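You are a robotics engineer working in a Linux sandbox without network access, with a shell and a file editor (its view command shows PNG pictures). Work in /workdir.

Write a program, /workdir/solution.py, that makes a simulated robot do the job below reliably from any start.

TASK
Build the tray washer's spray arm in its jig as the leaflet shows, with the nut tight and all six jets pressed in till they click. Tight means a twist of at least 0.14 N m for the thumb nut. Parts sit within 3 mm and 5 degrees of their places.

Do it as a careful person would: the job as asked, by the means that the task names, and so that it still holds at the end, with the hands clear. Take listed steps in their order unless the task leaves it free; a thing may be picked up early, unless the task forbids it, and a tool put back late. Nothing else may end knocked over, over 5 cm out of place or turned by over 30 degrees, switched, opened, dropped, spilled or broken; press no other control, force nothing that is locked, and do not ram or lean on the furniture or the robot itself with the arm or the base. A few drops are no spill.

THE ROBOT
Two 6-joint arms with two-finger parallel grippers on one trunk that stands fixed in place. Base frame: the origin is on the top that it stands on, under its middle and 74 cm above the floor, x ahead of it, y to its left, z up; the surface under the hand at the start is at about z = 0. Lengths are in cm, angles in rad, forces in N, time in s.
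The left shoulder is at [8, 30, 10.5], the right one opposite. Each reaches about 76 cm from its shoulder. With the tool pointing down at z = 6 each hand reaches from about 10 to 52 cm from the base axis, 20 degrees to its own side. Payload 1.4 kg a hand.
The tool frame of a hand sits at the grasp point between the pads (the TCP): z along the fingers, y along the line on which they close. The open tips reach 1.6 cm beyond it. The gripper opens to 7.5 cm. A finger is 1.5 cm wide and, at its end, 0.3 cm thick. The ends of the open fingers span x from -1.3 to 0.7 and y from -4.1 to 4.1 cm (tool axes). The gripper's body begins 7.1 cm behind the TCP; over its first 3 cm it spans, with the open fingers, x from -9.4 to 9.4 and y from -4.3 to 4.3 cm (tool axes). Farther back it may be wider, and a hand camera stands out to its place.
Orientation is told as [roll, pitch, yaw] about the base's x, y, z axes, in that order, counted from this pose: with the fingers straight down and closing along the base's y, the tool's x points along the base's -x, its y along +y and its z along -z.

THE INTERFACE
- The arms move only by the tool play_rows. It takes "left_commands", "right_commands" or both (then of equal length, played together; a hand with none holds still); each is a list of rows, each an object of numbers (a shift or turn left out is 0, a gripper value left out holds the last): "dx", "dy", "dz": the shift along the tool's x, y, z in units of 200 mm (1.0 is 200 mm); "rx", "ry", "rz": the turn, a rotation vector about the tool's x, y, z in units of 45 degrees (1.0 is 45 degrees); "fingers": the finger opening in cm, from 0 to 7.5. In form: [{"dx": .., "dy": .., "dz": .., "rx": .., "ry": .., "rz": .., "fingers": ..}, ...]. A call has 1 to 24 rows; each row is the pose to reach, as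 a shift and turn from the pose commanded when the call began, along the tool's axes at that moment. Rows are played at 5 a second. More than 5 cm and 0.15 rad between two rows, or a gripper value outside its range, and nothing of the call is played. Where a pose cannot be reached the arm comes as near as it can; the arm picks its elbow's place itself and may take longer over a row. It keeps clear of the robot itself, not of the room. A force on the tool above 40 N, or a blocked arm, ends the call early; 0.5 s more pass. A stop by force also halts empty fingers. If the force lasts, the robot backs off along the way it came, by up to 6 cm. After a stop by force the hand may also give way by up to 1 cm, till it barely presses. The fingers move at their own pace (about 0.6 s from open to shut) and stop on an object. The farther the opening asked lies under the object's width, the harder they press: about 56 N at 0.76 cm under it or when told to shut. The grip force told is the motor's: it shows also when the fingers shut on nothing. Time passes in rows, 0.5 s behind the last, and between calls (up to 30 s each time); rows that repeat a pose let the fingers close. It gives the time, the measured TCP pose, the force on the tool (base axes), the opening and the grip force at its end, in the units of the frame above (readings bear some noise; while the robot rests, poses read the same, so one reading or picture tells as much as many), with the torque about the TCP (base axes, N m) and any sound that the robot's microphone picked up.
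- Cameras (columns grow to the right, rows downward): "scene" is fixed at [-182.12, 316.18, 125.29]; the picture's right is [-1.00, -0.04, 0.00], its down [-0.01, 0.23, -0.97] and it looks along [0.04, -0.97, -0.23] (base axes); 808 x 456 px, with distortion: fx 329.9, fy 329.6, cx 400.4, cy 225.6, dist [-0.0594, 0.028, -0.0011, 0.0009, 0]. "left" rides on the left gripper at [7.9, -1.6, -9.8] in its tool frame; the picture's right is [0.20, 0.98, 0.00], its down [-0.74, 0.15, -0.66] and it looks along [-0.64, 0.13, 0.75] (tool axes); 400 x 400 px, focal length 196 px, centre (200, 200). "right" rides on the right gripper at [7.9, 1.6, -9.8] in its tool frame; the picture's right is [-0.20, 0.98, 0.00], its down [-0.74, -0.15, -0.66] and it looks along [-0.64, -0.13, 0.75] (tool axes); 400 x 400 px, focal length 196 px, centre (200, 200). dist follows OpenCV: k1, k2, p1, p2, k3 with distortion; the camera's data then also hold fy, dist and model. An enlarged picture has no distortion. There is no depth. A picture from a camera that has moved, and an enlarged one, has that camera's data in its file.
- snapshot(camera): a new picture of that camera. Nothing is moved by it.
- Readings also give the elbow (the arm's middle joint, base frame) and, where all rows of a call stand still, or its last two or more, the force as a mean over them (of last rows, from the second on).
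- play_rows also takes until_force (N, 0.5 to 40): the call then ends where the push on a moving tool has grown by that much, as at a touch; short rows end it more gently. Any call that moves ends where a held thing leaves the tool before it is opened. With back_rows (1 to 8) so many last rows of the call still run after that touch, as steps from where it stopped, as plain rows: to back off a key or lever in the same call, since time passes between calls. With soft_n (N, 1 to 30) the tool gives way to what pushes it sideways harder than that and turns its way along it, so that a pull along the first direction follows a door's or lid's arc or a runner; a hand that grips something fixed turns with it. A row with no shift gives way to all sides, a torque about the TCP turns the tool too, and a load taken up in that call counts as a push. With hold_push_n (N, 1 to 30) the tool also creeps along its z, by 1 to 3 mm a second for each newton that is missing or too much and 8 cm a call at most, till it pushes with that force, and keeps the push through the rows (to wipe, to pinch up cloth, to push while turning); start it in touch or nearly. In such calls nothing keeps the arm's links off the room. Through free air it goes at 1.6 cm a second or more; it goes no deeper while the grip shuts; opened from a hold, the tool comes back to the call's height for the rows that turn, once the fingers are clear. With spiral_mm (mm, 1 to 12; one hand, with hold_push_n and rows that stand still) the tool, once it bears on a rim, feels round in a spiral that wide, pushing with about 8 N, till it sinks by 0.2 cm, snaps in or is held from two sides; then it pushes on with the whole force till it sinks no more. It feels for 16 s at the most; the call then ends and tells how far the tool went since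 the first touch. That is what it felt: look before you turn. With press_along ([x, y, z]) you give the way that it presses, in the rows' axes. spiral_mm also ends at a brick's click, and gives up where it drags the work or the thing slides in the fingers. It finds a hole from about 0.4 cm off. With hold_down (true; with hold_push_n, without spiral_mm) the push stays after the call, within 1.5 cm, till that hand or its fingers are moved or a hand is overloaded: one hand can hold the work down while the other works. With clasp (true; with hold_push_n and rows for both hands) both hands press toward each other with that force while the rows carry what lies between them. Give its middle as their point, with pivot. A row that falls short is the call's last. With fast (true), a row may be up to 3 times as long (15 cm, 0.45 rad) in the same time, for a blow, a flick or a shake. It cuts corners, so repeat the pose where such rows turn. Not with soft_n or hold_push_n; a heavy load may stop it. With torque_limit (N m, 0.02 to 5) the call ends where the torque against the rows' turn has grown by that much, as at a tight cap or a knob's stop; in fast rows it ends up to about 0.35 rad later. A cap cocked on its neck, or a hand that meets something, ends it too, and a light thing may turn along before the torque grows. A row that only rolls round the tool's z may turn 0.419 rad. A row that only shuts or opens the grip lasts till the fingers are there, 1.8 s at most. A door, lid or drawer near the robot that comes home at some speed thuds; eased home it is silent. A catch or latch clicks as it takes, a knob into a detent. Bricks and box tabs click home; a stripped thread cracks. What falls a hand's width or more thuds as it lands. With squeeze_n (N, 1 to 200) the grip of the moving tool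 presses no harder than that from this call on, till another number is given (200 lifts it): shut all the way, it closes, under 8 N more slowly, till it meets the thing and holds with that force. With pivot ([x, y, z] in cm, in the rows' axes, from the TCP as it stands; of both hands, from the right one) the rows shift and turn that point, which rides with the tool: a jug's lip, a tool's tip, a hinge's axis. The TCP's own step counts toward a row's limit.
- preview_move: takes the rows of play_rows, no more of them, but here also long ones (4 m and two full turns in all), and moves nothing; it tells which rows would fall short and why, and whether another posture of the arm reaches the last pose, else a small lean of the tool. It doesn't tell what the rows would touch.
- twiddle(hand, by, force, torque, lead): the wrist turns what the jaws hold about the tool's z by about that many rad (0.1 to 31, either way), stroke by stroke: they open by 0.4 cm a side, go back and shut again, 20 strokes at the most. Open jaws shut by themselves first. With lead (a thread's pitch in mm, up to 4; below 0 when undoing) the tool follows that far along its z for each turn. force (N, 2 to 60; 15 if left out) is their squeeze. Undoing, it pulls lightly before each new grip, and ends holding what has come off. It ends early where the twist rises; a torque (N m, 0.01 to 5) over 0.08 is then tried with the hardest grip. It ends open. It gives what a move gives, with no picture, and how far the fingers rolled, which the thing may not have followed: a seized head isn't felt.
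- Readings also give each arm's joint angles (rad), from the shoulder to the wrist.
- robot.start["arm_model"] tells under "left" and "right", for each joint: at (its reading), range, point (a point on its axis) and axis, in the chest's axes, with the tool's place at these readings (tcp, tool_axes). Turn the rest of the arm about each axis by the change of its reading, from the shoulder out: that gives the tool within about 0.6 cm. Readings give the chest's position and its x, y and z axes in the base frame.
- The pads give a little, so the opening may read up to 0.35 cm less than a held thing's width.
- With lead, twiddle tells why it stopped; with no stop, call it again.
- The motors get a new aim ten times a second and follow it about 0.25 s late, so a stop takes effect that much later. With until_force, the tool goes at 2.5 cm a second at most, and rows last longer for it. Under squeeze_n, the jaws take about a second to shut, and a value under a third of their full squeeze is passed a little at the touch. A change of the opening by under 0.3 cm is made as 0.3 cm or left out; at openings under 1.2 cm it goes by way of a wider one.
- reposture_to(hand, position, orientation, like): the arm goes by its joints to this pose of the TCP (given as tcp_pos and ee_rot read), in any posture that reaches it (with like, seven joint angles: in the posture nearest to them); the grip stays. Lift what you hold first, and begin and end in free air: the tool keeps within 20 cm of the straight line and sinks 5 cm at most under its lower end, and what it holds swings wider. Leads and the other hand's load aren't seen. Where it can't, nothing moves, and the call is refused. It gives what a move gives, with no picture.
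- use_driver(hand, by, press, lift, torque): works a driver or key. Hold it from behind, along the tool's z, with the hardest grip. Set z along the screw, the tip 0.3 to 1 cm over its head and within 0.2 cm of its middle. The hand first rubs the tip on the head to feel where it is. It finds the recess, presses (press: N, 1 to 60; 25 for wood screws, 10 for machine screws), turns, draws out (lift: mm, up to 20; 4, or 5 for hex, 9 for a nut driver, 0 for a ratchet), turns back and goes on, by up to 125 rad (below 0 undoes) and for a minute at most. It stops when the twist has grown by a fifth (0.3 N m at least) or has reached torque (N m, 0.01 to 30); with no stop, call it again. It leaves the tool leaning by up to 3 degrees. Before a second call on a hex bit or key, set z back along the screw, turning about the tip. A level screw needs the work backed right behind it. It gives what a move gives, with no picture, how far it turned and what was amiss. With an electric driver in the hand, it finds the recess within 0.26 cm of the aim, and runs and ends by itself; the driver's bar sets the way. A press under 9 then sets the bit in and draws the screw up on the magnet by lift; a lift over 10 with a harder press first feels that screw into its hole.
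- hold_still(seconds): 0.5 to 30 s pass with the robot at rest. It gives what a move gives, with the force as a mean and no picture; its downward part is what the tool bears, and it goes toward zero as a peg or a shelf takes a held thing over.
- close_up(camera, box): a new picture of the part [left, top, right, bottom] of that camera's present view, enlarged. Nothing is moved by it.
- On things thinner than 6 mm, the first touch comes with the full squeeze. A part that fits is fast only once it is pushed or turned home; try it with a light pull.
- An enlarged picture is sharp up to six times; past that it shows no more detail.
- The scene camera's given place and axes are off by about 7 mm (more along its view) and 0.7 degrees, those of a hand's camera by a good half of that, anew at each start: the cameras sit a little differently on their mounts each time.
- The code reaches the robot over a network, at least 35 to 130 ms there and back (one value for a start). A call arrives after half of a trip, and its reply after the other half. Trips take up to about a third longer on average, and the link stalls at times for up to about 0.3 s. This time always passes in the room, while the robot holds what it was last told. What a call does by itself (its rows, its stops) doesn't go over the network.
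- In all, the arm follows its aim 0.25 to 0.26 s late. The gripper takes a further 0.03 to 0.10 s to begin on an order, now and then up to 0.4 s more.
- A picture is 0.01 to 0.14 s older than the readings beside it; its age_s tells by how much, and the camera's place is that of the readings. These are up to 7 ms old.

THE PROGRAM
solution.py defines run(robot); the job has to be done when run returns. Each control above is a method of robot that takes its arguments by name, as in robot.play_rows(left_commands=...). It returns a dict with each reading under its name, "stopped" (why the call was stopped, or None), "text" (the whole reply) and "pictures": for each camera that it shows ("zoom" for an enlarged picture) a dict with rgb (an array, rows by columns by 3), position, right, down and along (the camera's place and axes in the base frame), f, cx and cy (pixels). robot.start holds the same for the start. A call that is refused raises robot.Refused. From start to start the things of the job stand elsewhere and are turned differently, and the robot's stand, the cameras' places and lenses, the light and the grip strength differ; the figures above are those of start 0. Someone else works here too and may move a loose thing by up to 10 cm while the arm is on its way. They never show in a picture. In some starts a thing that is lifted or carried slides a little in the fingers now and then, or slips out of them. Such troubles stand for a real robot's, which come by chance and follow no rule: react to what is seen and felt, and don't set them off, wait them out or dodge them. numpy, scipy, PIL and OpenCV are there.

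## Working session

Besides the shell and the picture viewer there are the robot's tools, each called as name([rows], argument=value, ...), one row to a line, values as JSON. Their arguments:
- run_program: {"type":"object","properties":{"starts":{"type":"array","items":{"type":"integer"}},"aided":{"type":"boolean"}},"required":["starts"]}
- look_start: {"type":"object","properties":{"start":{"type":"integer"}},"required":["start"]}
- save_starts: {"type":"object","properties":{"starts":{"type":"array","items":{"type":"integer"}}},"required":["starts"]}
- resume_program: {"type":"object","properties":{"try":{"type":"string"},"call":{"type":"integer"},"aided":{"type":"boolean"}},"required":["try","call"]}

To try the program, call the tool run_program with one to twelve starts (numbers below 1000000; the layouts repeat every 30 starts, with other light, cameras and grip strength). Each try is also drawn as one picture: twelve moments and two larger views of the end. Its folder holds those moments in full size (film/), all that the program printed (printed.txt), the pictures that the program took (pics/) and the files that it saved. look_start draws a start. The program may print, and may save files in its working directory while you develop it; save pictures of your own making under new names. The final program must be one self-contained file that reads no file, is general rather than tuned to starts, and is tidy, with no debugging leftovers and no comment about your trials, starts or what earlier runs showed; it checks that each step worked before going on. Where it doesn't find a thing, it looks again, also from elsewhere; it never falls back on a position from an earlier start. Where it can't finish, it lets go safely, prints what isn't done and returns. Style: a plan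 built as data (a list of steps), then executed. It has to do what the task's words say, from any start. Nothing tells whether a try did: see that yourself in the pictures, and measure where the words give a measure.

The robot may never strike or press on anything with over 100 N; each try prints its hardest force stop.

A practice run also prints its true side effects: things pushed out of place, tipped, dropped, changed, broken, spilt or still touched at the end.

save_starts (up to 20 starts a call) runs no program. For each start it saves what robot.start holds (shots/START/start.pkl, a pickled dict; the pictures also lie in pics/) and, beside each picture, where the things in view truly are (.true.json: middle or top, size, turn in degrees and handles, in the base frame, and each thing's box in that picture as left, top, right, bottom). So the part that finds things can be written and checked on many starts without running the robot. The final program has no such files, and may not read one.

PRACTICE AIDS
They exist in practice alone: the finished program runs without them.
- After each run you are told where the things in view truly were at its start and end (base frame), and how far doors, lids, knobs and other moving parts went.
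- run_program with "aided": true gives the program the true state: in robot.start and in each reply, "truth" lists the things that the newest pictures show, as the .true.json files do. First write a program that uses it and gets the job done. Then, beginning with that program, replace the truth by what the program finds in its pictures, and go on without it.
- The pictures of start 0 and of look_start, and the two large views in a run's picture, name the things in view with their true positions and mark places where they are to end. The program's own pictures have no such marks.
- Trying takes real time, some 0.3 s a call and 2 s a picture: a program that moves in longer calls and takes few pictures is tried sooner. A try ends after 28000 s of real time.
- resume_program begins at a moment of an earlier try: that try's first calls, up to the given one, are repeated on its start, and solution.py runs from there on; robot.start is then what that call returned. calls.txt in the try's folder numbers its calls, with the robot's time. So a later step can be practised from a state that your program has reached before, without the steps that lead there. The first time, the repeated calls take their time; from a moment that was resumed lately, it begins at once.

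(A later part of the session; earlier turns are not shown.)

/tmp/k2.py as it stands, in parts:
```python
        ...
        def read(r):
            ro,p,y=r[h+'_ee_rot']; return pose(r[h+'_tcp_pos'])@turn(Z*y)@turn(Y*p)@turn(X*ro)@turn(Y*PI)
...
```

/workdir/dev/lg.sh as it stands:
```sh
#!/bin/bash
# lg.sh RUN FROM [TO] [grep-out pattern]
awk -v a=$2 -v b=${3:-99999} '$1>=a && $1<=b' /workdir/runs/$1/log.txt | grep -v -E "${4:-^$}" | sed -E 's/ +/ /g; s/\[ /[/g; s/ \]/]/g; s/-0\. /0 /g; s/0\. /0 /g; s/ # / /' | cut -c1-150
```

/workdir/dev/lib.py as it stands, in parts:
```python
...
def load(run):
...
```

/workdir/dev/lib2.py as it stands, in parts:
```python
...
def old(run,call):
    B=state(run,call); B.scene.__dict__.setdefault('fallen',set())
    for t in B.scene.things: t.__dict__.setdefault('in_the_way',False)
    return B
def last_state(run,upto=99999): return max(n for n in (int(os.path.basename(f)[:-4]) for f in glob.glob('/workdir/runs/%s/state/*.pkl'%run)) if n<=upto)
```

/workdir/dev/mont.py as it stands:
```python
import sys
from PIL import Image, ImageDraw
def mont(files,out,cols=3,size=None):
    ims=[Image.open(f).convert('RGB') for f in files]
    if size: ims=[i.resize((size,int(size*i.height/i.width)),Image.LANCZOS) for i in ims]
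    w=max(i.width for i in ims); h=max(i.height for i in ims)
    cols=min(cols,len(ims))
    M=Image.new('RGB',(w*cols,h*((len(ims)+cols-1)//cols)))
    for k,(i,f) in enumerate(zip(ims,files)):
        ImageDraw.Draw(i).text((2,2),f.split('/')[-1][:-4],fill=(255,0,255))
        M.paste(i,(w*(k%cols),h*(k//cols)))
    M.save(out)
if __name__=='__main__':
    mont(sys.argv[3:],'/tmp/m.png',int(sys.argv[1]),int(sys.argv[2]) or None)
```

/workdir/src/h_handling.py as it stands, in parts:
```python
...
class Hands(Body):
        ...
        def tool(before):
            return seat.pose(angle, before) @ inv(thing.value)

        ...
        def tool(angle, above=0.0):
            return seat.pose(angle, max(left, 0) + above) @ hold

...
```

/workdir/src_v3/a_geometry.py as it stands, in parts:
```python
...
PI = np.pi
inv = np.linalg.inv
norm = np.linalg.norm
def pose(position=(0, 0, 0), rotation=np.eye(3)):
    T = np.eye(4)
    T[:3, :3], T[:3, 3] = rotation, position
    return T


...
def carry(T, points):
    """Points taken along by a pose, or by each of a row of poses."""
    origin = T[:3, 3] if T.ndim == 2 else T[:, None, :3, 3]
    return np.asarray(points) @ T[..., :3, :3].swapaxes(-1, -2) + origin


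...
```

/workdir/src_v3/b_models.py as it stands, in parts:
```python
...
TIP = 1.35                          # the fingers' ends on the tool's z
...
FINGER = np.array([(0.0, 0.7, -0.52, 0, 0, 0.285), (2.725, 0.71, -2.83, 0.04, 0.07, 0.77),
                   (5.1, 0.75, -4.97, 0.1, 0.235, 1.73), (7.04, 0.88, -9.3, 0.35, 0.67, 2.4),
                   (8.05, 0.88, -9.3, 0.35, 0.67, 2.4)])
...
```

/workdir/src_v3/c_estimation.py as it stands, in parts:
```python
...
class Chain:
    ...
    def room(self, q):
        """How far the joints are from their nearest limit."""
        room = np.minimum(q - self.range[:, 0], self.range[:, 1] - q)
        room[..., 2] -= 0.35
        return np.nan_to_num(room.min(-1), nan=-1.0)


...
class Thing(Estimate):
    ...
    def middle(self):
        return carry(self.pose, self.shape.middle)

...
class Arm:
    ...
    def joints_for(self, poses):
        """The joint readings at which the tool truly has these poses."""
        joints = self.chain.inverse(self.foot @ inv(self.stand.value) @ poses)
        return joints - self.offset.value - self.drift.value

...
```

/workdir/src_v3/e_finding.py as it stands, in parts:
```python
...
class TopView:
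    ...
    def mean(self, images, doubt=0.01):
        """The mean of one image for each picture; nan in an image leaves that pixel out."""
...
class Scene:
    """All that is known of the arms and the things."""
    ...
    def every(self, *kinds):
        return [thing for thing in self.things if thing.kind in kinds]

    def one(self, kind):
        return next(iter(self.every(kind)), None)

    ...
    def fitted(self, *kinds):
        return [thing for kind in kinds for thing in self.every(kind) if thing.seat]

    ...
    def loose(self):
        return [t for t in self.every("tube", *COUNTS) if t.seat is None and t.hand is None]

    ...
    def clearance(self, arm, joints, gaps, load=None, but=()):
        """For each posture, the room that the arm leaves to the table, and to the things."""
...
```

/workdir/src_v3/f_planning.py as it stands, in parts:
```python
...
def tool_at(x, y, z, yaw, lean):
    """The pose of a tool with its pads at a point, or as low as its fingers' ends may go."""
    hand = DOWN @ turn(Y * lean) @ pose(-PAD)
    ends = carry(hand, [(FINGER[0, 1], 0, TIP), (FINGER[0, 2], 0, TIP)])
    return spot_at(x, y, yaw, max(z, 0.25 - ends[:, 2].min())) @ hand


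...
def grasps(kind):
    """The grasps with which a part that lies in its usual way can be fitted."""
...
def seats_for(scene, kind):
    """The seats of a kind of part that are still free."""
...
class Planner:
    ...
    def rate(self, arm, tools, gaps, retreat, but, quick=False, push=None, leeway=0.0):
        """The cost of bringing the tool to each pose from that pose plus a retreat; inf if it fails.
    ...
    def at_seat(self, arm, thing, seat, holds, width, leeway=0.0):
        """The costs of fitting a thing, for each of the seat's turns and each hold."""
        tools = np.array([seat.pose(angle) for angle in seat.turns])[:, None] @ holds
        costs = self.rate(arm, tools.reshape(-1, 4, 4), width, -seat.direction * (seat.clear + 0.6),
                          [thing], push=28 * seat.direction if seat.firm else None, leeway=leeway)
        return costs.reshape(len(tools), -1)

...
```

```bash
cd /workdir && cat > /tmp/t3.py <<'EOF'
exec(open('/workdir/dev/lib2.py').read())
def diag(run,upto,kind):
    c=last_state(run,upto); B=old(run,c); S=B.scene; print('==',run,c, [ (t.kind,t.middle[:2].round(0).tolist()) for t in S.every('jig','leaflet','holder')])
    for seat in seats_for(S,kind):
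        for arm in S.arms:
            for g in grasps(kind):
                tools=np.array([seat.pose(a) for a in seat.turns])@g.tool; away=tools.copy(); away[:,:3,3]-=seat.direction*(seat.clear+.6)
                q=arm.joints_for(tools); qa=arm.joints_for(away); room=np.minimum(arm.chain.room(q),arm.chain.room(qa))
                ok=np.flatnonzero(room>-.15)
                if not len(ok): continue
                tb,th=S.clearance(arm,q[ok],g.width+.7,but=S.loose()); th0=S.clearance(arm,q[ok],g.width,but=S.loose())[1]
                k=np.argmax(np.minimum(np.minimum(room[ok],th-.0),tb+.1))
                lim=np.minimum(q[ok[k]]-arm.chain.range[:,0],arm.chain.range[:,1]-q[ok[k]])
                T=tools[ok[k]]
                print(seat.pose(0)[:2,3].round(1),arm.name,'z',T[:3,2],'x',T[:3,0],'room %.2f j%d table %.2f things %.2f %.2f'%(room[ok[k]],lim.argmin(),tb[k],th[k],th0[k]),'n',len(ok))
diag('034_start4',1325,'blue jet'); diag('034_start3',675,'stopper')
EOF
python /tmp/t3.py
```

```text
== 034_start4 1323 [('jig', [32.0, -21.0]), ('holder', [20.0, 10.0]), ('leaflet', [61.0, -16.0])]
[ 32.3 -26.4] left z [-0.43 -0.73 -0.52] x [-0.27 -0.45  0.85] room -0.12 j5 table 2.63 things -1.15 -1.15 n 1
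[ 32.3 -26.4] left z [-0.4  -0.69 -0.61] x [-0.31 -0.52  0.8 ] room -0.07 j5 table 3.68 things -0.89 -0.89 n 1
[ 32.3 -26.4] left z [-0.38 -0.64 -0.67] x [-0.34 -0.57  0.74] room -0.03 j5 table 4.54 things -0.46 -0.46 n 1
[ 32.3 -26.4] left z [ 0.85 -0.24 -0.48] x [-0.46  0.13 -0.88] room 0.26 j4 table 3.00 things -0.02 -0.02 n 8
[ 32.3 -26.4] left z [ 0.71 -0.42 -0.56] x [-0.48  0.29 -0.83] room 0.56 j4 table 4.51 things -0.03 -0.03 n 6
[ 32.3 -26.4] right z [ 0.74 -0.44 -0.52] x [ 0.45 -0.26  0.85] room -0.08 j5 table 2.60 things -0.15 -0.08 n 8
[ 32.3 -26.4] right z [ 0.69 -0.41 -0.6 ] x [ 0.52 -0.31  0.8 ] room -0.06 j5 table 3.65 things -0.00 0.07 n 9
[ 32.3 -26.4] right z [ 0.64 -0.38 -0.66] x [ 0.57 -0.34  0.75] room -0.05 j5 table 4.52 things 0.19 0.19 n 10
[ 32.3 -26.4] right z [ 0.43 -0.77 -0.48] x [-0.23  0.42 -0.88] room 0.34 j5 table 3.06 things -0.02 -0.02 n 12
[ 32.3 -26.4] right z [ 0.41 -0.72 -0.56] x [-0.27  0.49 -0.83] room 0.37 j3 table 4.58 things -0.03 -0.03 n 12
== 034_start3 672 [('jig', [36.0, 12.0]), ('holder', [55.0, 37.0]), ('leaflet', [60.0, -7.0])]
[49.1 24.2] left z [ 0.   -0.01 -1.  ] x [-0.71 -0.7   0.  ] room 0.07 j3 table 4.51 things 0.30 0.13 n 1
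[49.1 24.2] left z [ 0.15  0.13 -0.98] x [-0.7  -0.69 -0.2 ] room 0.36 j3 table 4.37 things 0.30 -0.04 n 1
[49.1 24.2] left z [ 0.28  0.27 -0.92] x [-0.66 -0.65 -0.39] room 0.60 j3 table 4.37 things 0.30 -0.05 n 1
```

```bash
cd /workdir && sed -n 10,62p src_v2/f_planning.py; SRC=src_v2 python - <<'EOF'
exec(open('/workdir/dev/lib.py').read())
for k in ('blue jet','red jet','stopper'):
    for g in grasps(k):
        if g.final: print(k,g.tool[:3,3],g.held[:3,3],g.held[:3,2],g.cost)
EOF
python - <<'EOF'
exec(open('/workdir/dev/lib.py').read())
print('new')
for k in ('blue jet','red jet','stopper'):
    for g in grasps(k): print(k,g.tool[:3,3],g.tool[:3,2],g.cost)
EOF
```

```text
# tool and held are the tool's poses in the thing's frame before and after the fingers shut; with
# a final grasp the thing can be fitted, the others only serve to lay it somewhere else.
Grasp = collections.namedtuple("Grasp", "tool held width cost final")


def make_grasp(kind, x, z, yaw, lean, width, cost=0.0, final=False, askew=0.0, lowest=0.25):
    """A grasp of a lying thing at (x, 0, z); a lean above 0 lifts the camera, one below lowers it."""
    hand = DOWN @ turn(Y * lean) @ pose(-PAD)
    ends = carry(hand, [(FINGER[0, 1], 0, TIP), (FINGER[0, 2], 0, TIP)])
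    centre = inv(resting(kind, 0, 0, 0)) @ shift(x, 0, max(z, lowest - ends[:, 2].min()))
    tool, held = (centre @ turn(Z * (yaw + by)) @ hand for by in (askew, 0))
    return Grasp(tool, held, width, cost + 1.5 * lean ** 2 + 3 * abs(askew), final)


def is_clean(grasp, shape):
    """Whether the fingers meet nothing of a shape that is wider than what they are to hold."""
    edges = gripper_shape(grasp.width + 0.4).points
    return shape.distance(carry(grasp.held, edges)).min() > 0.12


@functools.lru_cache(maxsize=None)
def grasps(kind):
    make, found = functools.partial(make_grasp, kind), []
    leans, both = (0, -0.2, 0.2, -0.4, 0.4, -0.6, -0.75), (0, PI)
    if kind in ("axle", "ring", "nut"):
        z, width = {"axle": (3.4, 1.6), "ring": (0.6, 3.4), "nut": (1.1, 3.04)}[kind]
        for yaw, lean in itertools.product(np.arange(24) * PI / 12, leans):
            found.append(make(0, z, yaw, lean, width, final=abs(lean) < (0.1 if kind == "nut" else 0.5)))
    elif kind == "tube":
        for x, yaw, lean in itertools.product((0, -2.5, 2.5, -5, 5, -8, 8), both, leans[:5]):
            found.append(make(x, 1.3, yaw, lean, TUBE_SIDE, abs(x) / 3, abs(x) < 6))
    elif kind == "stopper":
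        for yaw, lean in itertools.product(both, leans):
            if yaw and abs(lean) < 0.5:
                found.append(make(-0.95 - 0.5 * max(-lean, 0), 0.94, yaw, lean, 2.56, final=True))
            if not yaw and lean < -0.5:
                found.append(make(-1.05, 0.94, yaw, lean, 2.56, final=True))
            for askew in (0, -0.4, 0.4):
                found.append(make(1.4, 0.94, yaw, lean, 1.91, 0.4, askew=askew))
                found.append(make(2.3, 0.94, yaw, lean, 1.91, 0.6, askew=askew))
                found.append(make(-0.6, 0.94, yaw, lean, 2.56, 0.2, askew=askew))
            found.append(make(0.9, 0.94, yaw + PI / 2, lean, 4.8, 0.8))
    else:
        size = JETS[kind]
        radius, length = size["radius"], size["length"] + JET_HEIGHT
        for yaw, lean in [(PI, -0.55), (PI, -0.65), (PI, -0.73), (0, 0.5), (0, 0.6)]:
            found.append(make(0.3, radius, yaw, lean, 2 * radius, 2.2 - 4 * abs(lean), True))
        for yaw, lean in itertools.product(both, leans):
            for askew, z in ((0, radius), (0, radius + 0.35), (-0.4, radius), (0.4, radius)):
                found.append(make(0.05, z, yaw, lean, 2 * radius, 2 * (z - radius), askew=askew))
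            found.append(make(1.2 - length / 2, radius, yaw + PI / 2, lean, length, 1.0))
    return [grasp for grasp in found if is_clean(grasp, SHAPES[kind])]

blue jet [-0.81 -0.    1.36] [-0.81 -0.    1.36] [ 0.85  0.   -0.52] 0.4537500000000001
blue jet [-0.79 -0.    1.42] [-0.79 -0.    1.42] [ 0.8   0.   -0.61] 0.23375000000000012
blue jet [-0.77 -0.    1.47] [-0.77 -0.    1.47] [ 0.75  0.   -0.67] 0.07935000000000014
blue jet [-0.73  0.    1.24] [-0.73  0.    1.24] [ 0.88  0.   -0.48] 0.5750000000000002
blue jet [-0.7   0.    1.31] [-0.7   0.    1.31] [ 0.83  0.   -0.56] 0.3400000000000003
red jet [-0.67 -0.    1.36] [-0.67 -0.    1.36] [ 0.85  0.   -0.52] 0.4537500000000001
red jet [-0.65 -0.    1.42] [-0.65 -0.    1.42] [ 0.8   0.   -0.61] 0.23375000000000012
red jet [-0.62 -0.    1.47] [-0.62 -0.    1.47] [ 0.75  0.   -0.67] 0.07935000000000014
red jet [-0.73  0.    1.24] [-0.73  0.    1.24] [ 0.88  0.   -0.48] 0.5750000000000002
red jet [-0.69  0.    1.31] [-0.69  0.    1.31] [ 0.83  0.   -0.56] 0.3400000000000003
stopper [-1.54  0.    0.82] [-1.54  0.    0.82] [ 0.56  0.   -0.83] 0.54
stopper [-1.63  0.    0.77] [-1.63  0.    0.77] [ 0.68  0.   -0.73] 0.84375
stopper [-0.9 -0.   0.8] [-0.9 -0.   0.8] [-0.  0. -1.] 0.0
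stopper [-0.84 -0.    0.77] [-0.84 -0.    0.77] [-0.2   0.   -0.98] 0.06000000000000001
stopper [-1.06  0.    0.79] [-1.06  0.    0.79] [ 0.2  -0.   -0.98] 0.06000000000000001
stopper [-0.79 -0.    0.83] [-0.79 -0.    0.83] [-0.39  0.   -0.92] 0.24000000000000005
stopper [-1.22  0.    0.76] [-1.22  0.    0.76] [ 0.39 -0.   -0.92] 0.24000000000000005
new
blue jet [-0.81 -0.    1.36] [ 0.85  0.   -0.52] 0.4537500000000001
blue jet [-0.79 -0.    1.42] [ 0.8   0.   -0.61] 0.23375000000000012
blue jet [-0.77 -0.    1.47] [ 0.75  0.   -0.67] 0.07935000000000014
blue jet [-0.73  0.    1.24] [ 0.88  0.   -0.48] 0.5750000000000002
blue jet [-0.7   0.    1.31] [ 0.83  0.   -0.56] 0.3400000000000003
red jet [-0.67 -0.    1.36] [ 0.85  0.   -0.52] 0.4537500000000001
red jet [-0.65 -0.    1.42] [ 0.8   0.   -0.61] 0.23375000000000012
red jet [-0.62 -0.    1.47] [ 0.75  0.   -0.67] 0.07935000000000014
red jet [-0.73  0.    1.24] [ 0.88  0.   -0.48] 0.5750000000000002
red jet [-0.69  0.    1.31] [ 0.83  0.   -0.56] 0.3400000000000003
stopper [-0.9 -0.   0.8] [-0.  0. -1.] 0.0
stopper [-0.84 -0.    0.77] [-0.2   0.   -0.98] 0.06000000000000001
stopper [-1.06  0.    0.79] [ 0.2  -0.   -0.98] 0.06000000000000001
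stopper [-0.79 -0.    0.83] [-0.39  0.   -0.92] 0.24000000000000005
stopper [-1.22  0.    0.76] [ 0.39 -0.   -0.92] 0.24000000000000005
stopper [-1.54  0.    0.82] [ 0.56  0.   -0.83] 0.54
stopper [-1.63  0.    0.77] [ 0.68  0.   -0.73] 0.84375
```

```bash
cd /workdir && sed -n '/    def rate/,/    def free_spots/p' src_v2/f_planning.py; python - <<'EOF'
import re,glob,collections
exec(open('/workdir/dev/lib2.py').read())
# which final grasps were used at the seats
for run in ('032','034'):
    cnt=collections.Counter()
    for d in sorted(glob.glob('/workdir/runs/%s_start*'%run)):
        r=os.path.basename(d); B=old(r,last_state(r))
        for t in B.scene.fitted('stopper','blue jet','red jet'):
            T=t.grasp[0]; cnt[(t.kind[-3:],round(T[0,2],2),'camlow' if T[2,0]<0 and t.kind!='stopper' else '')]+=1
    print(run,sorted(cnt.items()))
EOF
```

```text
    def rate(self, arm, tools, gaps, retreat, but, quick=False, push=None):
        """The cost of bringing the tool to each pose from that pose plus a retreat; inf if it fails."""
        away = tools.copy()
        away[:, :3, 3] += retreat
        joints, joints_away = arm.joints_for(tools), arm.joints_for(away)
        room = np.minimum(arm.chain.room(joints), arm.chain.room(joints_away))
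        if push is not None:
            room = np.minimum(room, arm.chain.room(joints + arm.chain.lead(joints, push)) + 0.1)
        costs = np.where(room > 0.04, 2 * ramp(room, 0.35, 0) ** 2, np.inf)
        chosen = np.flatnonzero(np.isfinite(costs) & (not quick))
        for some in np.array_split(chosen, 1 + len(chosen) // 200) if len(chosen) else ():
            gap = np.broadcast_to(gaps, len(tools))[some]
            checks = [(joints, gap + 0.8), (joints, gap), ((joints + joints_away) / 2, gap + 0.8),
                      (joints_away, gap + 0.8)]
            table, things = np.min([self.scene.clearance(arm, q[some], g, but=but)
                                    for q, g in checks], axis=0)
            costs[some] += np.where((table > -0.05) & (things > 0.03),
                                    3 * ramp(things, 0.7, 0) ** 2, np.inf)
        return costs

    def at_places(self, arm, thing, places, chosen, after=False, quick=False):
        """The costs of taking or laying down a thing, for each of the places and grasps."""
        tools = places[:, None] @ np.array([g.held if after else g.tool for g in chosen])
        gaps = np.tile([g.width for g in chosen], len(places))
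        costs = self.rate(arm, tools.reshape(-1, 4, 4), gaps, LIFT * Z, [thing], quick)
        return costs.reshape(len(places), -1)

    def at_seat(self, arm, thing, seat, holds, widths):
        """The costs of fitting a thing, for each of the seat's turns and each hold."""
        tools = np.array([seat.pose(angle) for angle in seat.turns])[:, None] @ holds
        costs = self.rate(arm, tools.reshape(-1, 4, 4), np.tile(widths, len(tools)),
                          -seat.direction * (seat.clear + 0.6), [thing],
                          push=28 * seat.direction if seat.firm else None)
        return costs.reshape(len(tools), -1)

    def free_spots(self, thing):
032 [(('jet', np.float64(0.75), ''), 35), (('jet', np.float64(0.8), ''), 4), (('per', np.float64(-0.0), ''), 7), (('per', np.float64(0.2), ''), 1), (('per', np.float64(0.56), ''), 3), (('per', np.float64(0.68), ''), 7)]
034 [(('jet', np.float64(0.75), ''), 37), (('jet', np.float64(0.8), ''), 7), (('per', np.float64(-0.0), ''), 7), (('per', np.float64(0.56), ''), 3), (('per', np.float64(0.68), ''), 7)]
```

```bash
cd /workdir && python - <<'EOF'
exec(open('/workdir/dev/lib.py').read())
b=np.linspace(0,3,61); fin=np.array([(x,0,TIP-k) for k in b for x in np.linspace(np.interp(k,FINGER[:,0],FINGER[:,2]),.7,30)])
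xs,zs=np.meshgrid(np.linspace(-1.5,0,31),np.linspace(0.04,1.84,37)); face=np.c_[xs.ravel(),0*xs.ravel(),zs.ravel()]
for yaw in (PI,0):
  for lean in (0.4,0.2,0,-0.2,-0.3,-0.4,-0.5,-0.6,-0.75):
    for z in (0.94,):
        T=tool_at(0,0,z,yaw,lean); P=carry(T,fin); x=-0.22-P[P[:,2]<0.94+1.35][:,0].max(); x=min(x,-0.8)
        T=tool_at(x,0,z,yaw,lean); L=carry(inv(T),face); back=TIP-L[:,2]
        m=(back>0)&(L[:,0]<.7)&(L[:,0]>np.interp(back,FINGER[:,0],FINGER[:,2]))
        eye=carry(T,[7.9,0,-9.8]); el=np.degrees(np.arctan2(eye[2]-.94,abs(eye[0]+.5)))
        print('yaw %.1f lean %.2f x %.2f area %.2f centroid'%(yaw,lean,x,m.mean()*2.7),face[m].mean(0)[::2]-[0,.94],'elev %.0f'%el)
print(Scene.__init__ and None)
st=pickle.load(open(glob.glob('/workdir/shots/*/start.pkl')[0],'rb')); print(np.array(st['arm_model']['left']['range']))
EOF
```

```text
yaw 3.1 lean 0.40 x -1.12 area 1.47 centroid [-1.    0.16] elev 79
yaw 3.1 lean 0.20 x -1.06 area 1.61 centroid [-0.95  0.17] elev 67
yaw 3.1 lean 0.00 x -0.97 area 1.83 centroid [-0.87  0.18] elev 55
yaw 3.1 lean -0.20 x -1.25 area 1.54 centroid [-0.98  0.2 ] elev 44
yaw 3.1 lean -0.30 x -1.39 area 1.35 centroid [-1.03  0.23] elev 39
yaw 3.1 lean -0.40 x -1.55 area 1.16 centroid [-1.1   0.26] elev 33
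yaw 3.1 lean -0.50 x -1.72 area 0.97 centroid [-1.15  0.31] elev 27
yaw 3.1 lean -0.60 x -1.91 area 0.73 centroid [-1.18  0.43] elev 22
yaw 3.1 lean -0.75 x -2.27 area 0.44 centroid [-1.21  0.59] elev 13
yaw 0.0 lean 0.40 x -3.96 area 0.24 centroid [-1.19  0.76] elev 63
yaw 0.0 lean 0.20 x -3.04 area 0.24 centroid [-1.25  0.71] elev 55
yaw 0.0 lean 0.00 x -2.26 area 0.54 centroid [-1.2   0.53] elev 48
yaw 0.0 lean -0.20 x -1.77 area 0.92 centroid [-1.14  0.35] elev 38
yaw 0.0 lean -0.30 x -1.53 area 1.09 centroid [-1.08  0.32] elev 34
yaw 0.0 lean -0.40 x -1.36 area 1.20 centroid [-1.05  0.31] elev 29
yaw 0.0 lean -0.50 x -1.19 area 1.35 centroid [-1.01  0.29] elev 24
yaw 0.0 lean -0.60 x -1.05 area 1.48 centroid [-0.97  0.27] elev 19
yaw 0.0 lean -0.75 x -0.94 area 1.53 centroid [-0.93  0.27] elev 11
None
[[-2.58  3.02]
 [-1.54  2.06]
 [ 0.    0.  ]
 [ 0.03  3.05]
 [-1.54  1.54]
 [ 0.03  3.11]
 [-2.06  2.06]]
```

```bash
cd /workdir && bash dev/lg.sh 034_start18 930 1070 'route|touch|\[.(stopper|axle|ring|nut|blue|red)' | grep -v -E "fit (jig|tube|hold|leaf)" | cut -c1-120 | awk 'NR>3' | head -24; echo; bash dev/lg.sh 034_start11 255 290 'route|\[.(stopper|axle|ring|nut|blue|red)'| cut -c1-120 | tail -32; python dev/mont.py 4 400 runs/034_start11/fits/028[0-9].jpg runs/034_start11/fits/026[0-9].jpg
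```

```text
945 fit red jet q 0.94 ev 1045/1119 strain 0.3 [0.04 0 0.01 -0.28 -0.07 0.1]
948 fit red jet q 0.87 ev 986/1129 strain 1.1 [0.04 0.04 -0.01 0.07 -0.41 0.28]
948 fit red jet q 0.87 ev 986/1129 strain 0.2 [0.04 0.04 -0.01 0.39 -0.63 0.31]
948 at grasp [-0.01 0.02 0.03 0 0 -0.]
949 grip red jet 2.07 2.20 [-0.03 0.01 -0.06 0 0 0.]
951 fit red jet q 0.91 ev 845/924 strain 0.9 [-0.01 0.01 -0.02 -0.9 0.62 0.07]
951 fit red jet q 0.91 ev 846/918 strain 0.9 [-0.01 0.01 -0.02 -1.33 0.86 0.08]
954 fit red jet q 0.94 ev 881/926 strain 0.5 [0 0 0.04 -0.01 -0.15 -0.5]
956 fit red jet q 0.91 ev 457/502 strain 0.1 [0.01 0 0.01 0.06 -0.21 -0.15]
956 fit red jet q 0.91 ev 457/502 strain 0.1 [0.01 0 0.01 0.07 -0.23 -0.39]
956 miss 0.42
959 fit blue jet q 0.78 ev 41/53 strain 0.8 [0.02 0.05 -0.08 0.03 0.11 0.03]
959 fit red jet q 0.94 ev 451/483 strain 0.1 [0.01 0.01 -0.01 0.17 -0.22 -0.08]
959 miss 0.19
962 fit red jet q 0.94 ev 876/926 strain 0.2 [-0.01 0 0.02 -0.1 0.09 -0.23]
962 miss 0.06
964 fit red jet q 0.93 ev 866/927 strain 0.1 [-0.01 0 0.02 -0.05 0.04 -0.1]
964 miss 0.03
964 MARK aimed clock 1199 real 1286 cpu 74
975 push 6 left 0.54 [0.09 -0.02 0.1 0 -0.01 -0.01] [0.4 0 7.6] 
976 push 8 left 0.45 [0.07 -0.03 0.08 0.01 0 -0.01] [-1.7 0.4 9.1] 
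977 push 10 left 0.35 [0.03 -0.01 0.03 0.01 0 -0.] [-0.6 0.3 10.9] 
978 push 12 left 0.27 [-0.02 -0.02 -0.02 0.01 0 -0.] [-0.2 0.1 13.6] 
979 push 14 left 0.18 [-0.01 -0.03 -0.01 0.01 0 0.] [-0.4 -0.3 15.] 

262 miss 0.06
265 fit jig q 0.79 ev 333/412 strain 1.8 [0.05 0.03 0.19 -0.05 -0.19 0.07]
265 fit tube q 0.89 ev 660/733 strain 1.0 [0.02 0.03 0.04 0.19 -0.16 0.15]
265 miss 0.02
266 fit jig q 0.79 ev 328/410 strain 1.6 [0.04 0.02 0.17 -0.02 -0.14 0.04]
266 fit tube q 0.86 ev 626/733 strain 0.5 [0 0.02 0.03 0.07 0 0.08]
266 miss 0.02
266 MARK aimed clock 320 real 406 cpu 38
267 touch left 4.17 lag 0.00 [0.01 -0.03 0 0 0 0.] [1.1 -1.4 -2.]
268 touch left 3.79 lag 0.00 [-0.01 -0.07 0 0 0 0.] [2.2 -2.4 0.]
269 touch left 3.71 lag 0.22 [0 0.03 0 0 0 -0.] [1. -0.1 -0.4]
270 touch left 3.31 lag 0.12 [0 -0.06 0 0 0 0.] [0.9 -0.5 -1.]
271 touch left 3.18 lag 0.29 [0 -0.01 0 0 0 0.] [-1. 0.4 -1.6]
272 touch left 2.69 lag 0.10 [0.09 0.13 0.02 0 0 -0.] [0.1 -1.7 -1.2]
273 touch left 2.33 lag 0.04 [0.09 -0.01 0.02 0.01 0 -0.01] [1. 0.4 -1.3]
274 touch left 2.03 lag 0.04 [0.09 -0.04 0.01 0 0 -0.] [1.8 -0.6 -1.]
275 touch left 1.77 lag 0.08 [0.06 -0.03 0.01 0 0 0.] [-1.9 2. -2.2]
276 touch left 1.40 lag 0.31 [0.09 -0.11 0.02 0 0 -0.] [3.2 -2.1 0.1]
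277 touch left 0.87 lag 0.38 [0.09 -0.04 0.02 -0.01 0 -0.] [0.5 0.1 -1.1]
278 touch left 0.51 lag 0.62 [0.21 -0.05 0.04 0 0.01 -0.] [1.3 -0.3 -0.4]
279 touch left 0.44 lag 1.15 [0.24 -0.07 0.04 0 0.01 -0.] [-1.6 -0.5 1.7]
280 touch left 0.26 lag 1.57 [0.29 -0.07 0.05 0 0.01 -0.] [-1.8 -0.3 4.1]
281 touch left 0.21 lag 2.12 [0.24 -0.05 0.04 0 0.01 -0.] [-4.1 -0.6 7.6]
285 fit jig q 0.87 ev 605/717 strain 0.5 [0.05 0.02 -0.01 0.05 0.11 0.03]
285 fit axle q 0.74 ev 47/120 strain 3.4 [0.09 0.11 -0.04 -0.15 0.13 0.02]
285 fit tube q 0.70 ev 534/759 strain 7.5 [0 0.14 0.57 -0.61 -0.34 -0.34]
285 seated [-0.04 -0.06 0.48 0.01 0 -0.]
285 TROUBLE lay the spray tube over the axle Trouble('the tube does not sit as it should')
288 fit jig q 0.84 ev 623/728 strain 0.3 [0.04 -0.07 0.06 -0.11 -0.02 0.06]
288 fit tube q 0.57 ev 398/725 strain 38.7 [0.4 0.31 3.31 7.1 -8.96 -0.3]
289 fit tube q 0.56 ev 394/773 strain 0.6 [-0.01 0.07 0.08 0.94 0.76 0.26]
289 plan tube 0 [36.28 12.05 8.79] home 0.89 direct 0.94
```

View /tmp/m.png

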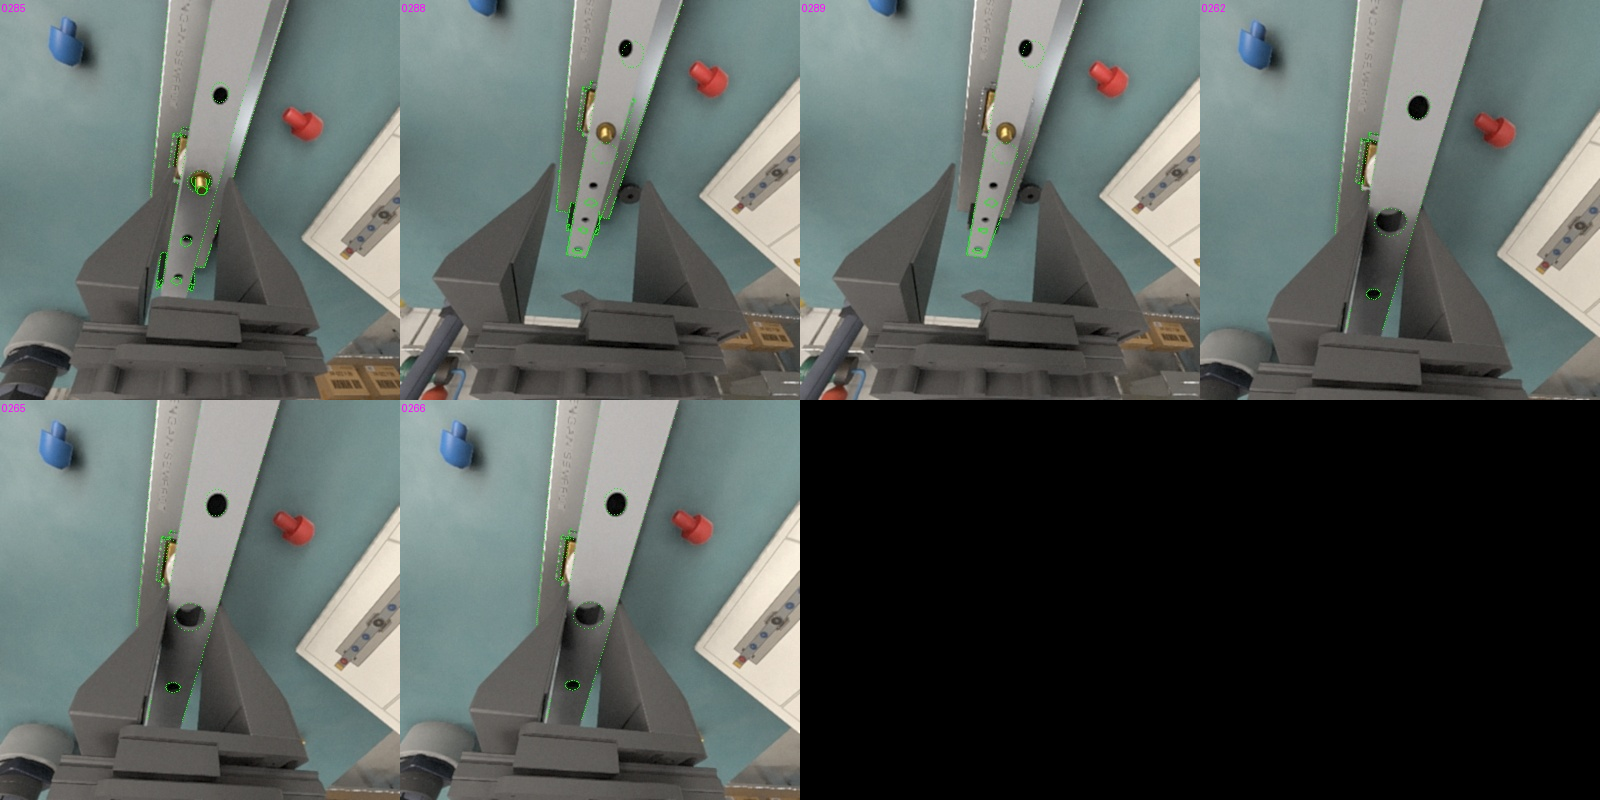

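```bash
cd /workdir && bash dev/lg.sh 034_start18 980 1100 'route|touch|push|\[.(stopper|axle|ring|nut|blue|red)|fit ' | cut -c1-120 | head -14; echo; bash dev/lg.sh 034_start16 395 430 'route|touch|\[.(stopper|axle|ring|nut|blue|red)'| cut -c1-120 | tail -12
cat > /tmp/t4.py <<'EOF'
exec(open('/workdir/dev/lib2.py').read())
r='034_start16'; B=old(r,last_state(r)); S=B.scene; nut=S.one('nut'); print([(t.kind,t.middle.round(1).tolist()) for t in S.things if norm(t.middle-nut.middle)<14])
turns=-0.11*np.arange(0,57,4); tools=np.array([nut.seat.pose(a) for a in turns])@grasps('nut')[0].tool
for arm in S.arms:
    print(arm.name,B.planner.rate(arm,tools,4.0,2*Z,[nut,*S.every('tube')])); q=arm.joints_for(tools); print(arm.chain.room(q)); print(S.clearance(arm,q,4.7,but=[nut,*S.every('tube')])[1])
EOF
python /tmp/t4.py
```

```text
980 REPLY None ['heard: snap']
981 eased 0.12 [-0.4 2.8 0.8]
981 eased 0.12 [-0.4 2.8 0.8]
985 seated [-0.02 0 0.1 0 0 -0.]
985 MARK STEP 14 press a red jet in clock 1220 real 1318 cpu 74
988 plan red jet 0 [50 30.17 1.1] home 1.71 direct 3.87
988 detour 4.60 ('left', array([18.8, 6.8]), np.float64(0.48000000000000004), np.float64(2.2))
1001 at grasp [0.01 -0.03 -0.02 0 0 0.]
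1002 grip red jet 2.10 2.20 [-0.01 0.05 0.03 0 0 -0.]
1004 TROUBLE press a red jet in Trouble('the red jet cannot be fitted as it is held')
1004 detour 2.12 ('left', array([49.6, 29.2]), 0.23375000000000012, 2.22)
1018 plan red jet 0 [49.8 29.83 1.1] home 1.71 direct 3.87
1018 detour 4.59 ('left', array([18.8, 6.8]), np.float64(0.48000000000000004), np.float64(2.2))
1030 at grasp [0.08 0.06 0.07 0 0 -0.]

408 fit nut q 0.87 ev 963/1069 strain 3.7 [0.02 0 0.04 -0.46 0.04 -3.39]
408 miss 0.03
411 fit jig q 0.90 ev 246/274 strain 0.5 [0.03 0 -0.02 0.08 -0.02 0.02]
411 fit axle q 0.97 ev 184/195 strain 0.2 [-0.01 -0.01 0.02 -0.01 0 0.01]
411 fit nut q 0.86 ev 992/1138 strain 0.1 [0.01 0 0.01 -0.03 -0.06 0.1]
411 fit nut q 0.88 ev 1006/1149 strain 0.7 [0.02 0.02 0.03 0.12 -0.09 -1.43]
411 miss 0.03
411 MARK aimed clock 433 real 530 cpu 41
426 fit jig q 0.96 ev 368/408 strain 1.4 [0.04 0.03 0.03 -0.01 -0.26 0.3]
426 fit nut q 0.85 ev 1376/1589 strain 0.5 [0 -0.03 -0.13 0.22 -0.28 0.39]
426 seated [-0.01 0.01 0.66 0 0 0.]
426 MARK STEP 6 tighten the thumb nut clock 447 real 550 cpu 41
[('jig', [32.4, -1.0, 2.7]), ('tube', [32.5, -1.0, 5.1]), ('axle', [32.5, -1.0, 4.6]), ('ring', [32.5, -1.0, 3.2]), ('red jet', [38.5, 3.0, 1.1]), ('nut', [32.5, -1.0, 8.0])]
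left [ inf 0.78 1.15  inf  inf  inf  inf  inf  inf 1.15 0.78  inf  inf  inf  inf]
[-0.25  0.21  0.17  0.11  0.07  0.03  0.03  0.07  0.11  0.17  0.15 -0.32 -0.8  -0.87 -0.39]
[1.34 1.34 1.34 1.34 1.33 1.34 1.34 1.33 1.34 1.34 1.33 1.34 1.33 1.34 1.34]
right [ inf  inf  inf  inf  inf  inf 1.34  inf  inf  inf  inf  inf 1.42  inf  inf]
[ 0.02 -0.01 -0.02  0.    0.05  0.1   0.14 -0.14 -0.62 -1.05 -0.56 -0.09  0.13  0.09  0.04]
[1.34 1.34 1.34 1.34 1.33 1.34 1.34 1.33 1.34 1.34 1.33 1.34 1.33 1.33 1.34]
```

```bash
cd /workdir && sed -i "s/^diag('034_start4.*//" /tmp/t3.py && cat >> /tmp/t3.py <<'EOF'
diag('034_start18',986,'red jet')
B=old('034_start18',985); S=B.scene; seat=seats_for(S,'red jet')[0]
for arm in S.arms:
    print(arm.name); print(B.planner.at_seat(arm,None,seat,np.array([g.tool for g in grasps('red jet')[:3]]),2.2).T)
    tools=np.array([seat.pose(a) for a in seat.turns])@grasps('red jet')[2].tool; print(arm.chain.room(arm.joints_for(tools)))
EOF
python /tmp/t3.py
```

```text
== 034_start18 985 [('jig', [32.0, -6.0]), ('holder', [28.0, 25.0]), ('leaflet', [58.0, -6.0])]
[ 32.2 -22.4] left z [ 0.86 -0.01 -0.52] x [ 0.52 -0.    0.86] room 0.10 j5 table 2.57 things 0.03 0.03 n 2
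[ 32.2 -22.4] left z [ 0.8  -0.01 -0.6 ] x [ 0.6 -0.   0.8] room 0.04 j5 table 3.62 things 0.12 0.12 n 2
[ 32.2 -22.4] left z [-0.37 -0.64 -0.67] x [-0.34 -0.57  0.74] room 0.08 j5 table 4.56 things -0.54 -0.54 n 1
[ 32.2 -22.4] left z [ 0.22 -0.85 -0.48] x [-0.11  0.46 -0.88] room 1.09 j4 table 2.99 things 0.07 -0.02 n 8
[ 32.2 -22.4] left z [ 0.21 -0.8  -0.56] x [-0.13  0.54 -0.83] room 1.04 j4 table 4.51 things 0.09 -0.03 n 8
[ 32.2 -22.4] right z [ 0.01  0.85 -0.52] x [-0.    0.52  0.85] room 0.35 j3 table 2.65 things 0.03 -0.09 n 10
[ 32.2 -22.4] right z [ 0.01  0.79 -0.61] x [-0.    0.61  0.79] room 0.38 j3 table 3.70 things 0.13 0.06 n 12
[ 32.2 -22.4] right z [ 0.2   0.72 -0.67] x [0.17 0.64 0.75] room 0.31 j5 table 4.54 things 0.18 0.18 n 13
[ 32.2 -22.4] right z [ 0.24  0.84 -0.48] x [-0.12 -0.46 -0.88] room 0.36 j4 table 3.02 things 0.07 -0.02 n 11
[ 32.2 -22.4] right z [ 0.01  0.82 -0.57] x [ 0.   -0.57 -0.82] room 0.19 j5 table 4.58 things 0.15 -0.03 n 11
left
[[ inf  inf  inf  inf  inf  inf  inf  inf  inf  inf  inf  inf  inf  inf  inf  inf  inf  inf 3.71  inf  inf  inf  inf  inf]
 [ inf  inf  inf  inf  inf  inf  inf  inf  inf  inf  inf  inf  inf  inf  inf  inf  inf  inf 3.63  inf  inf  inf  inf  inf]
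 [ inf  inf  inf  inf  inf  inf  inf  inf  inf  inf  inf  inf  inf  inf  inf  inf  inf  inf  inf  inf  inf  inf  inf  inf]]
[-1.   -1.   -1.   -1.   -1.   -1.   -1.   -1.   -1.   -1.    0.08 -0.28 -0.58 -0.85 -1.08 -0.83 -0.56 -0.23  0.03 -1.   -1.   -1.   -1.   -1.  ]
right
[[ inf  inf  inf  inf  inf  inf  inf  inf  inf  inf  inf  inf  inf  inf  inf  inf  inf  inf  inf  inf  inf  inf  inf  inf]
 [2.48 2.98  inf  inf  inf  inf  inf  inf  inf  inf  inf  inf  inf  inf  inf  inf  inf  inf  inf  inf  inf  inf 3.69 2.53]
 [1.63 1.95 3.14  inf  inf  inf  inf  inf  inf  inf  inf  inf  inf  inf  inf 1.72 2.21  inf  inf  inf  inf  inf 2.78 1.67]]
[ 0.5   0.3   0.13 -0.01 -0.13 -0.22 -0.28 -0.31 -0.3  -0.25 -0.16 -0.05  0.08  0.24  0.43  0.38  0.16 -0.05 -0.52 -0.99 -0.71 -0.23  0.09  0.31]
```

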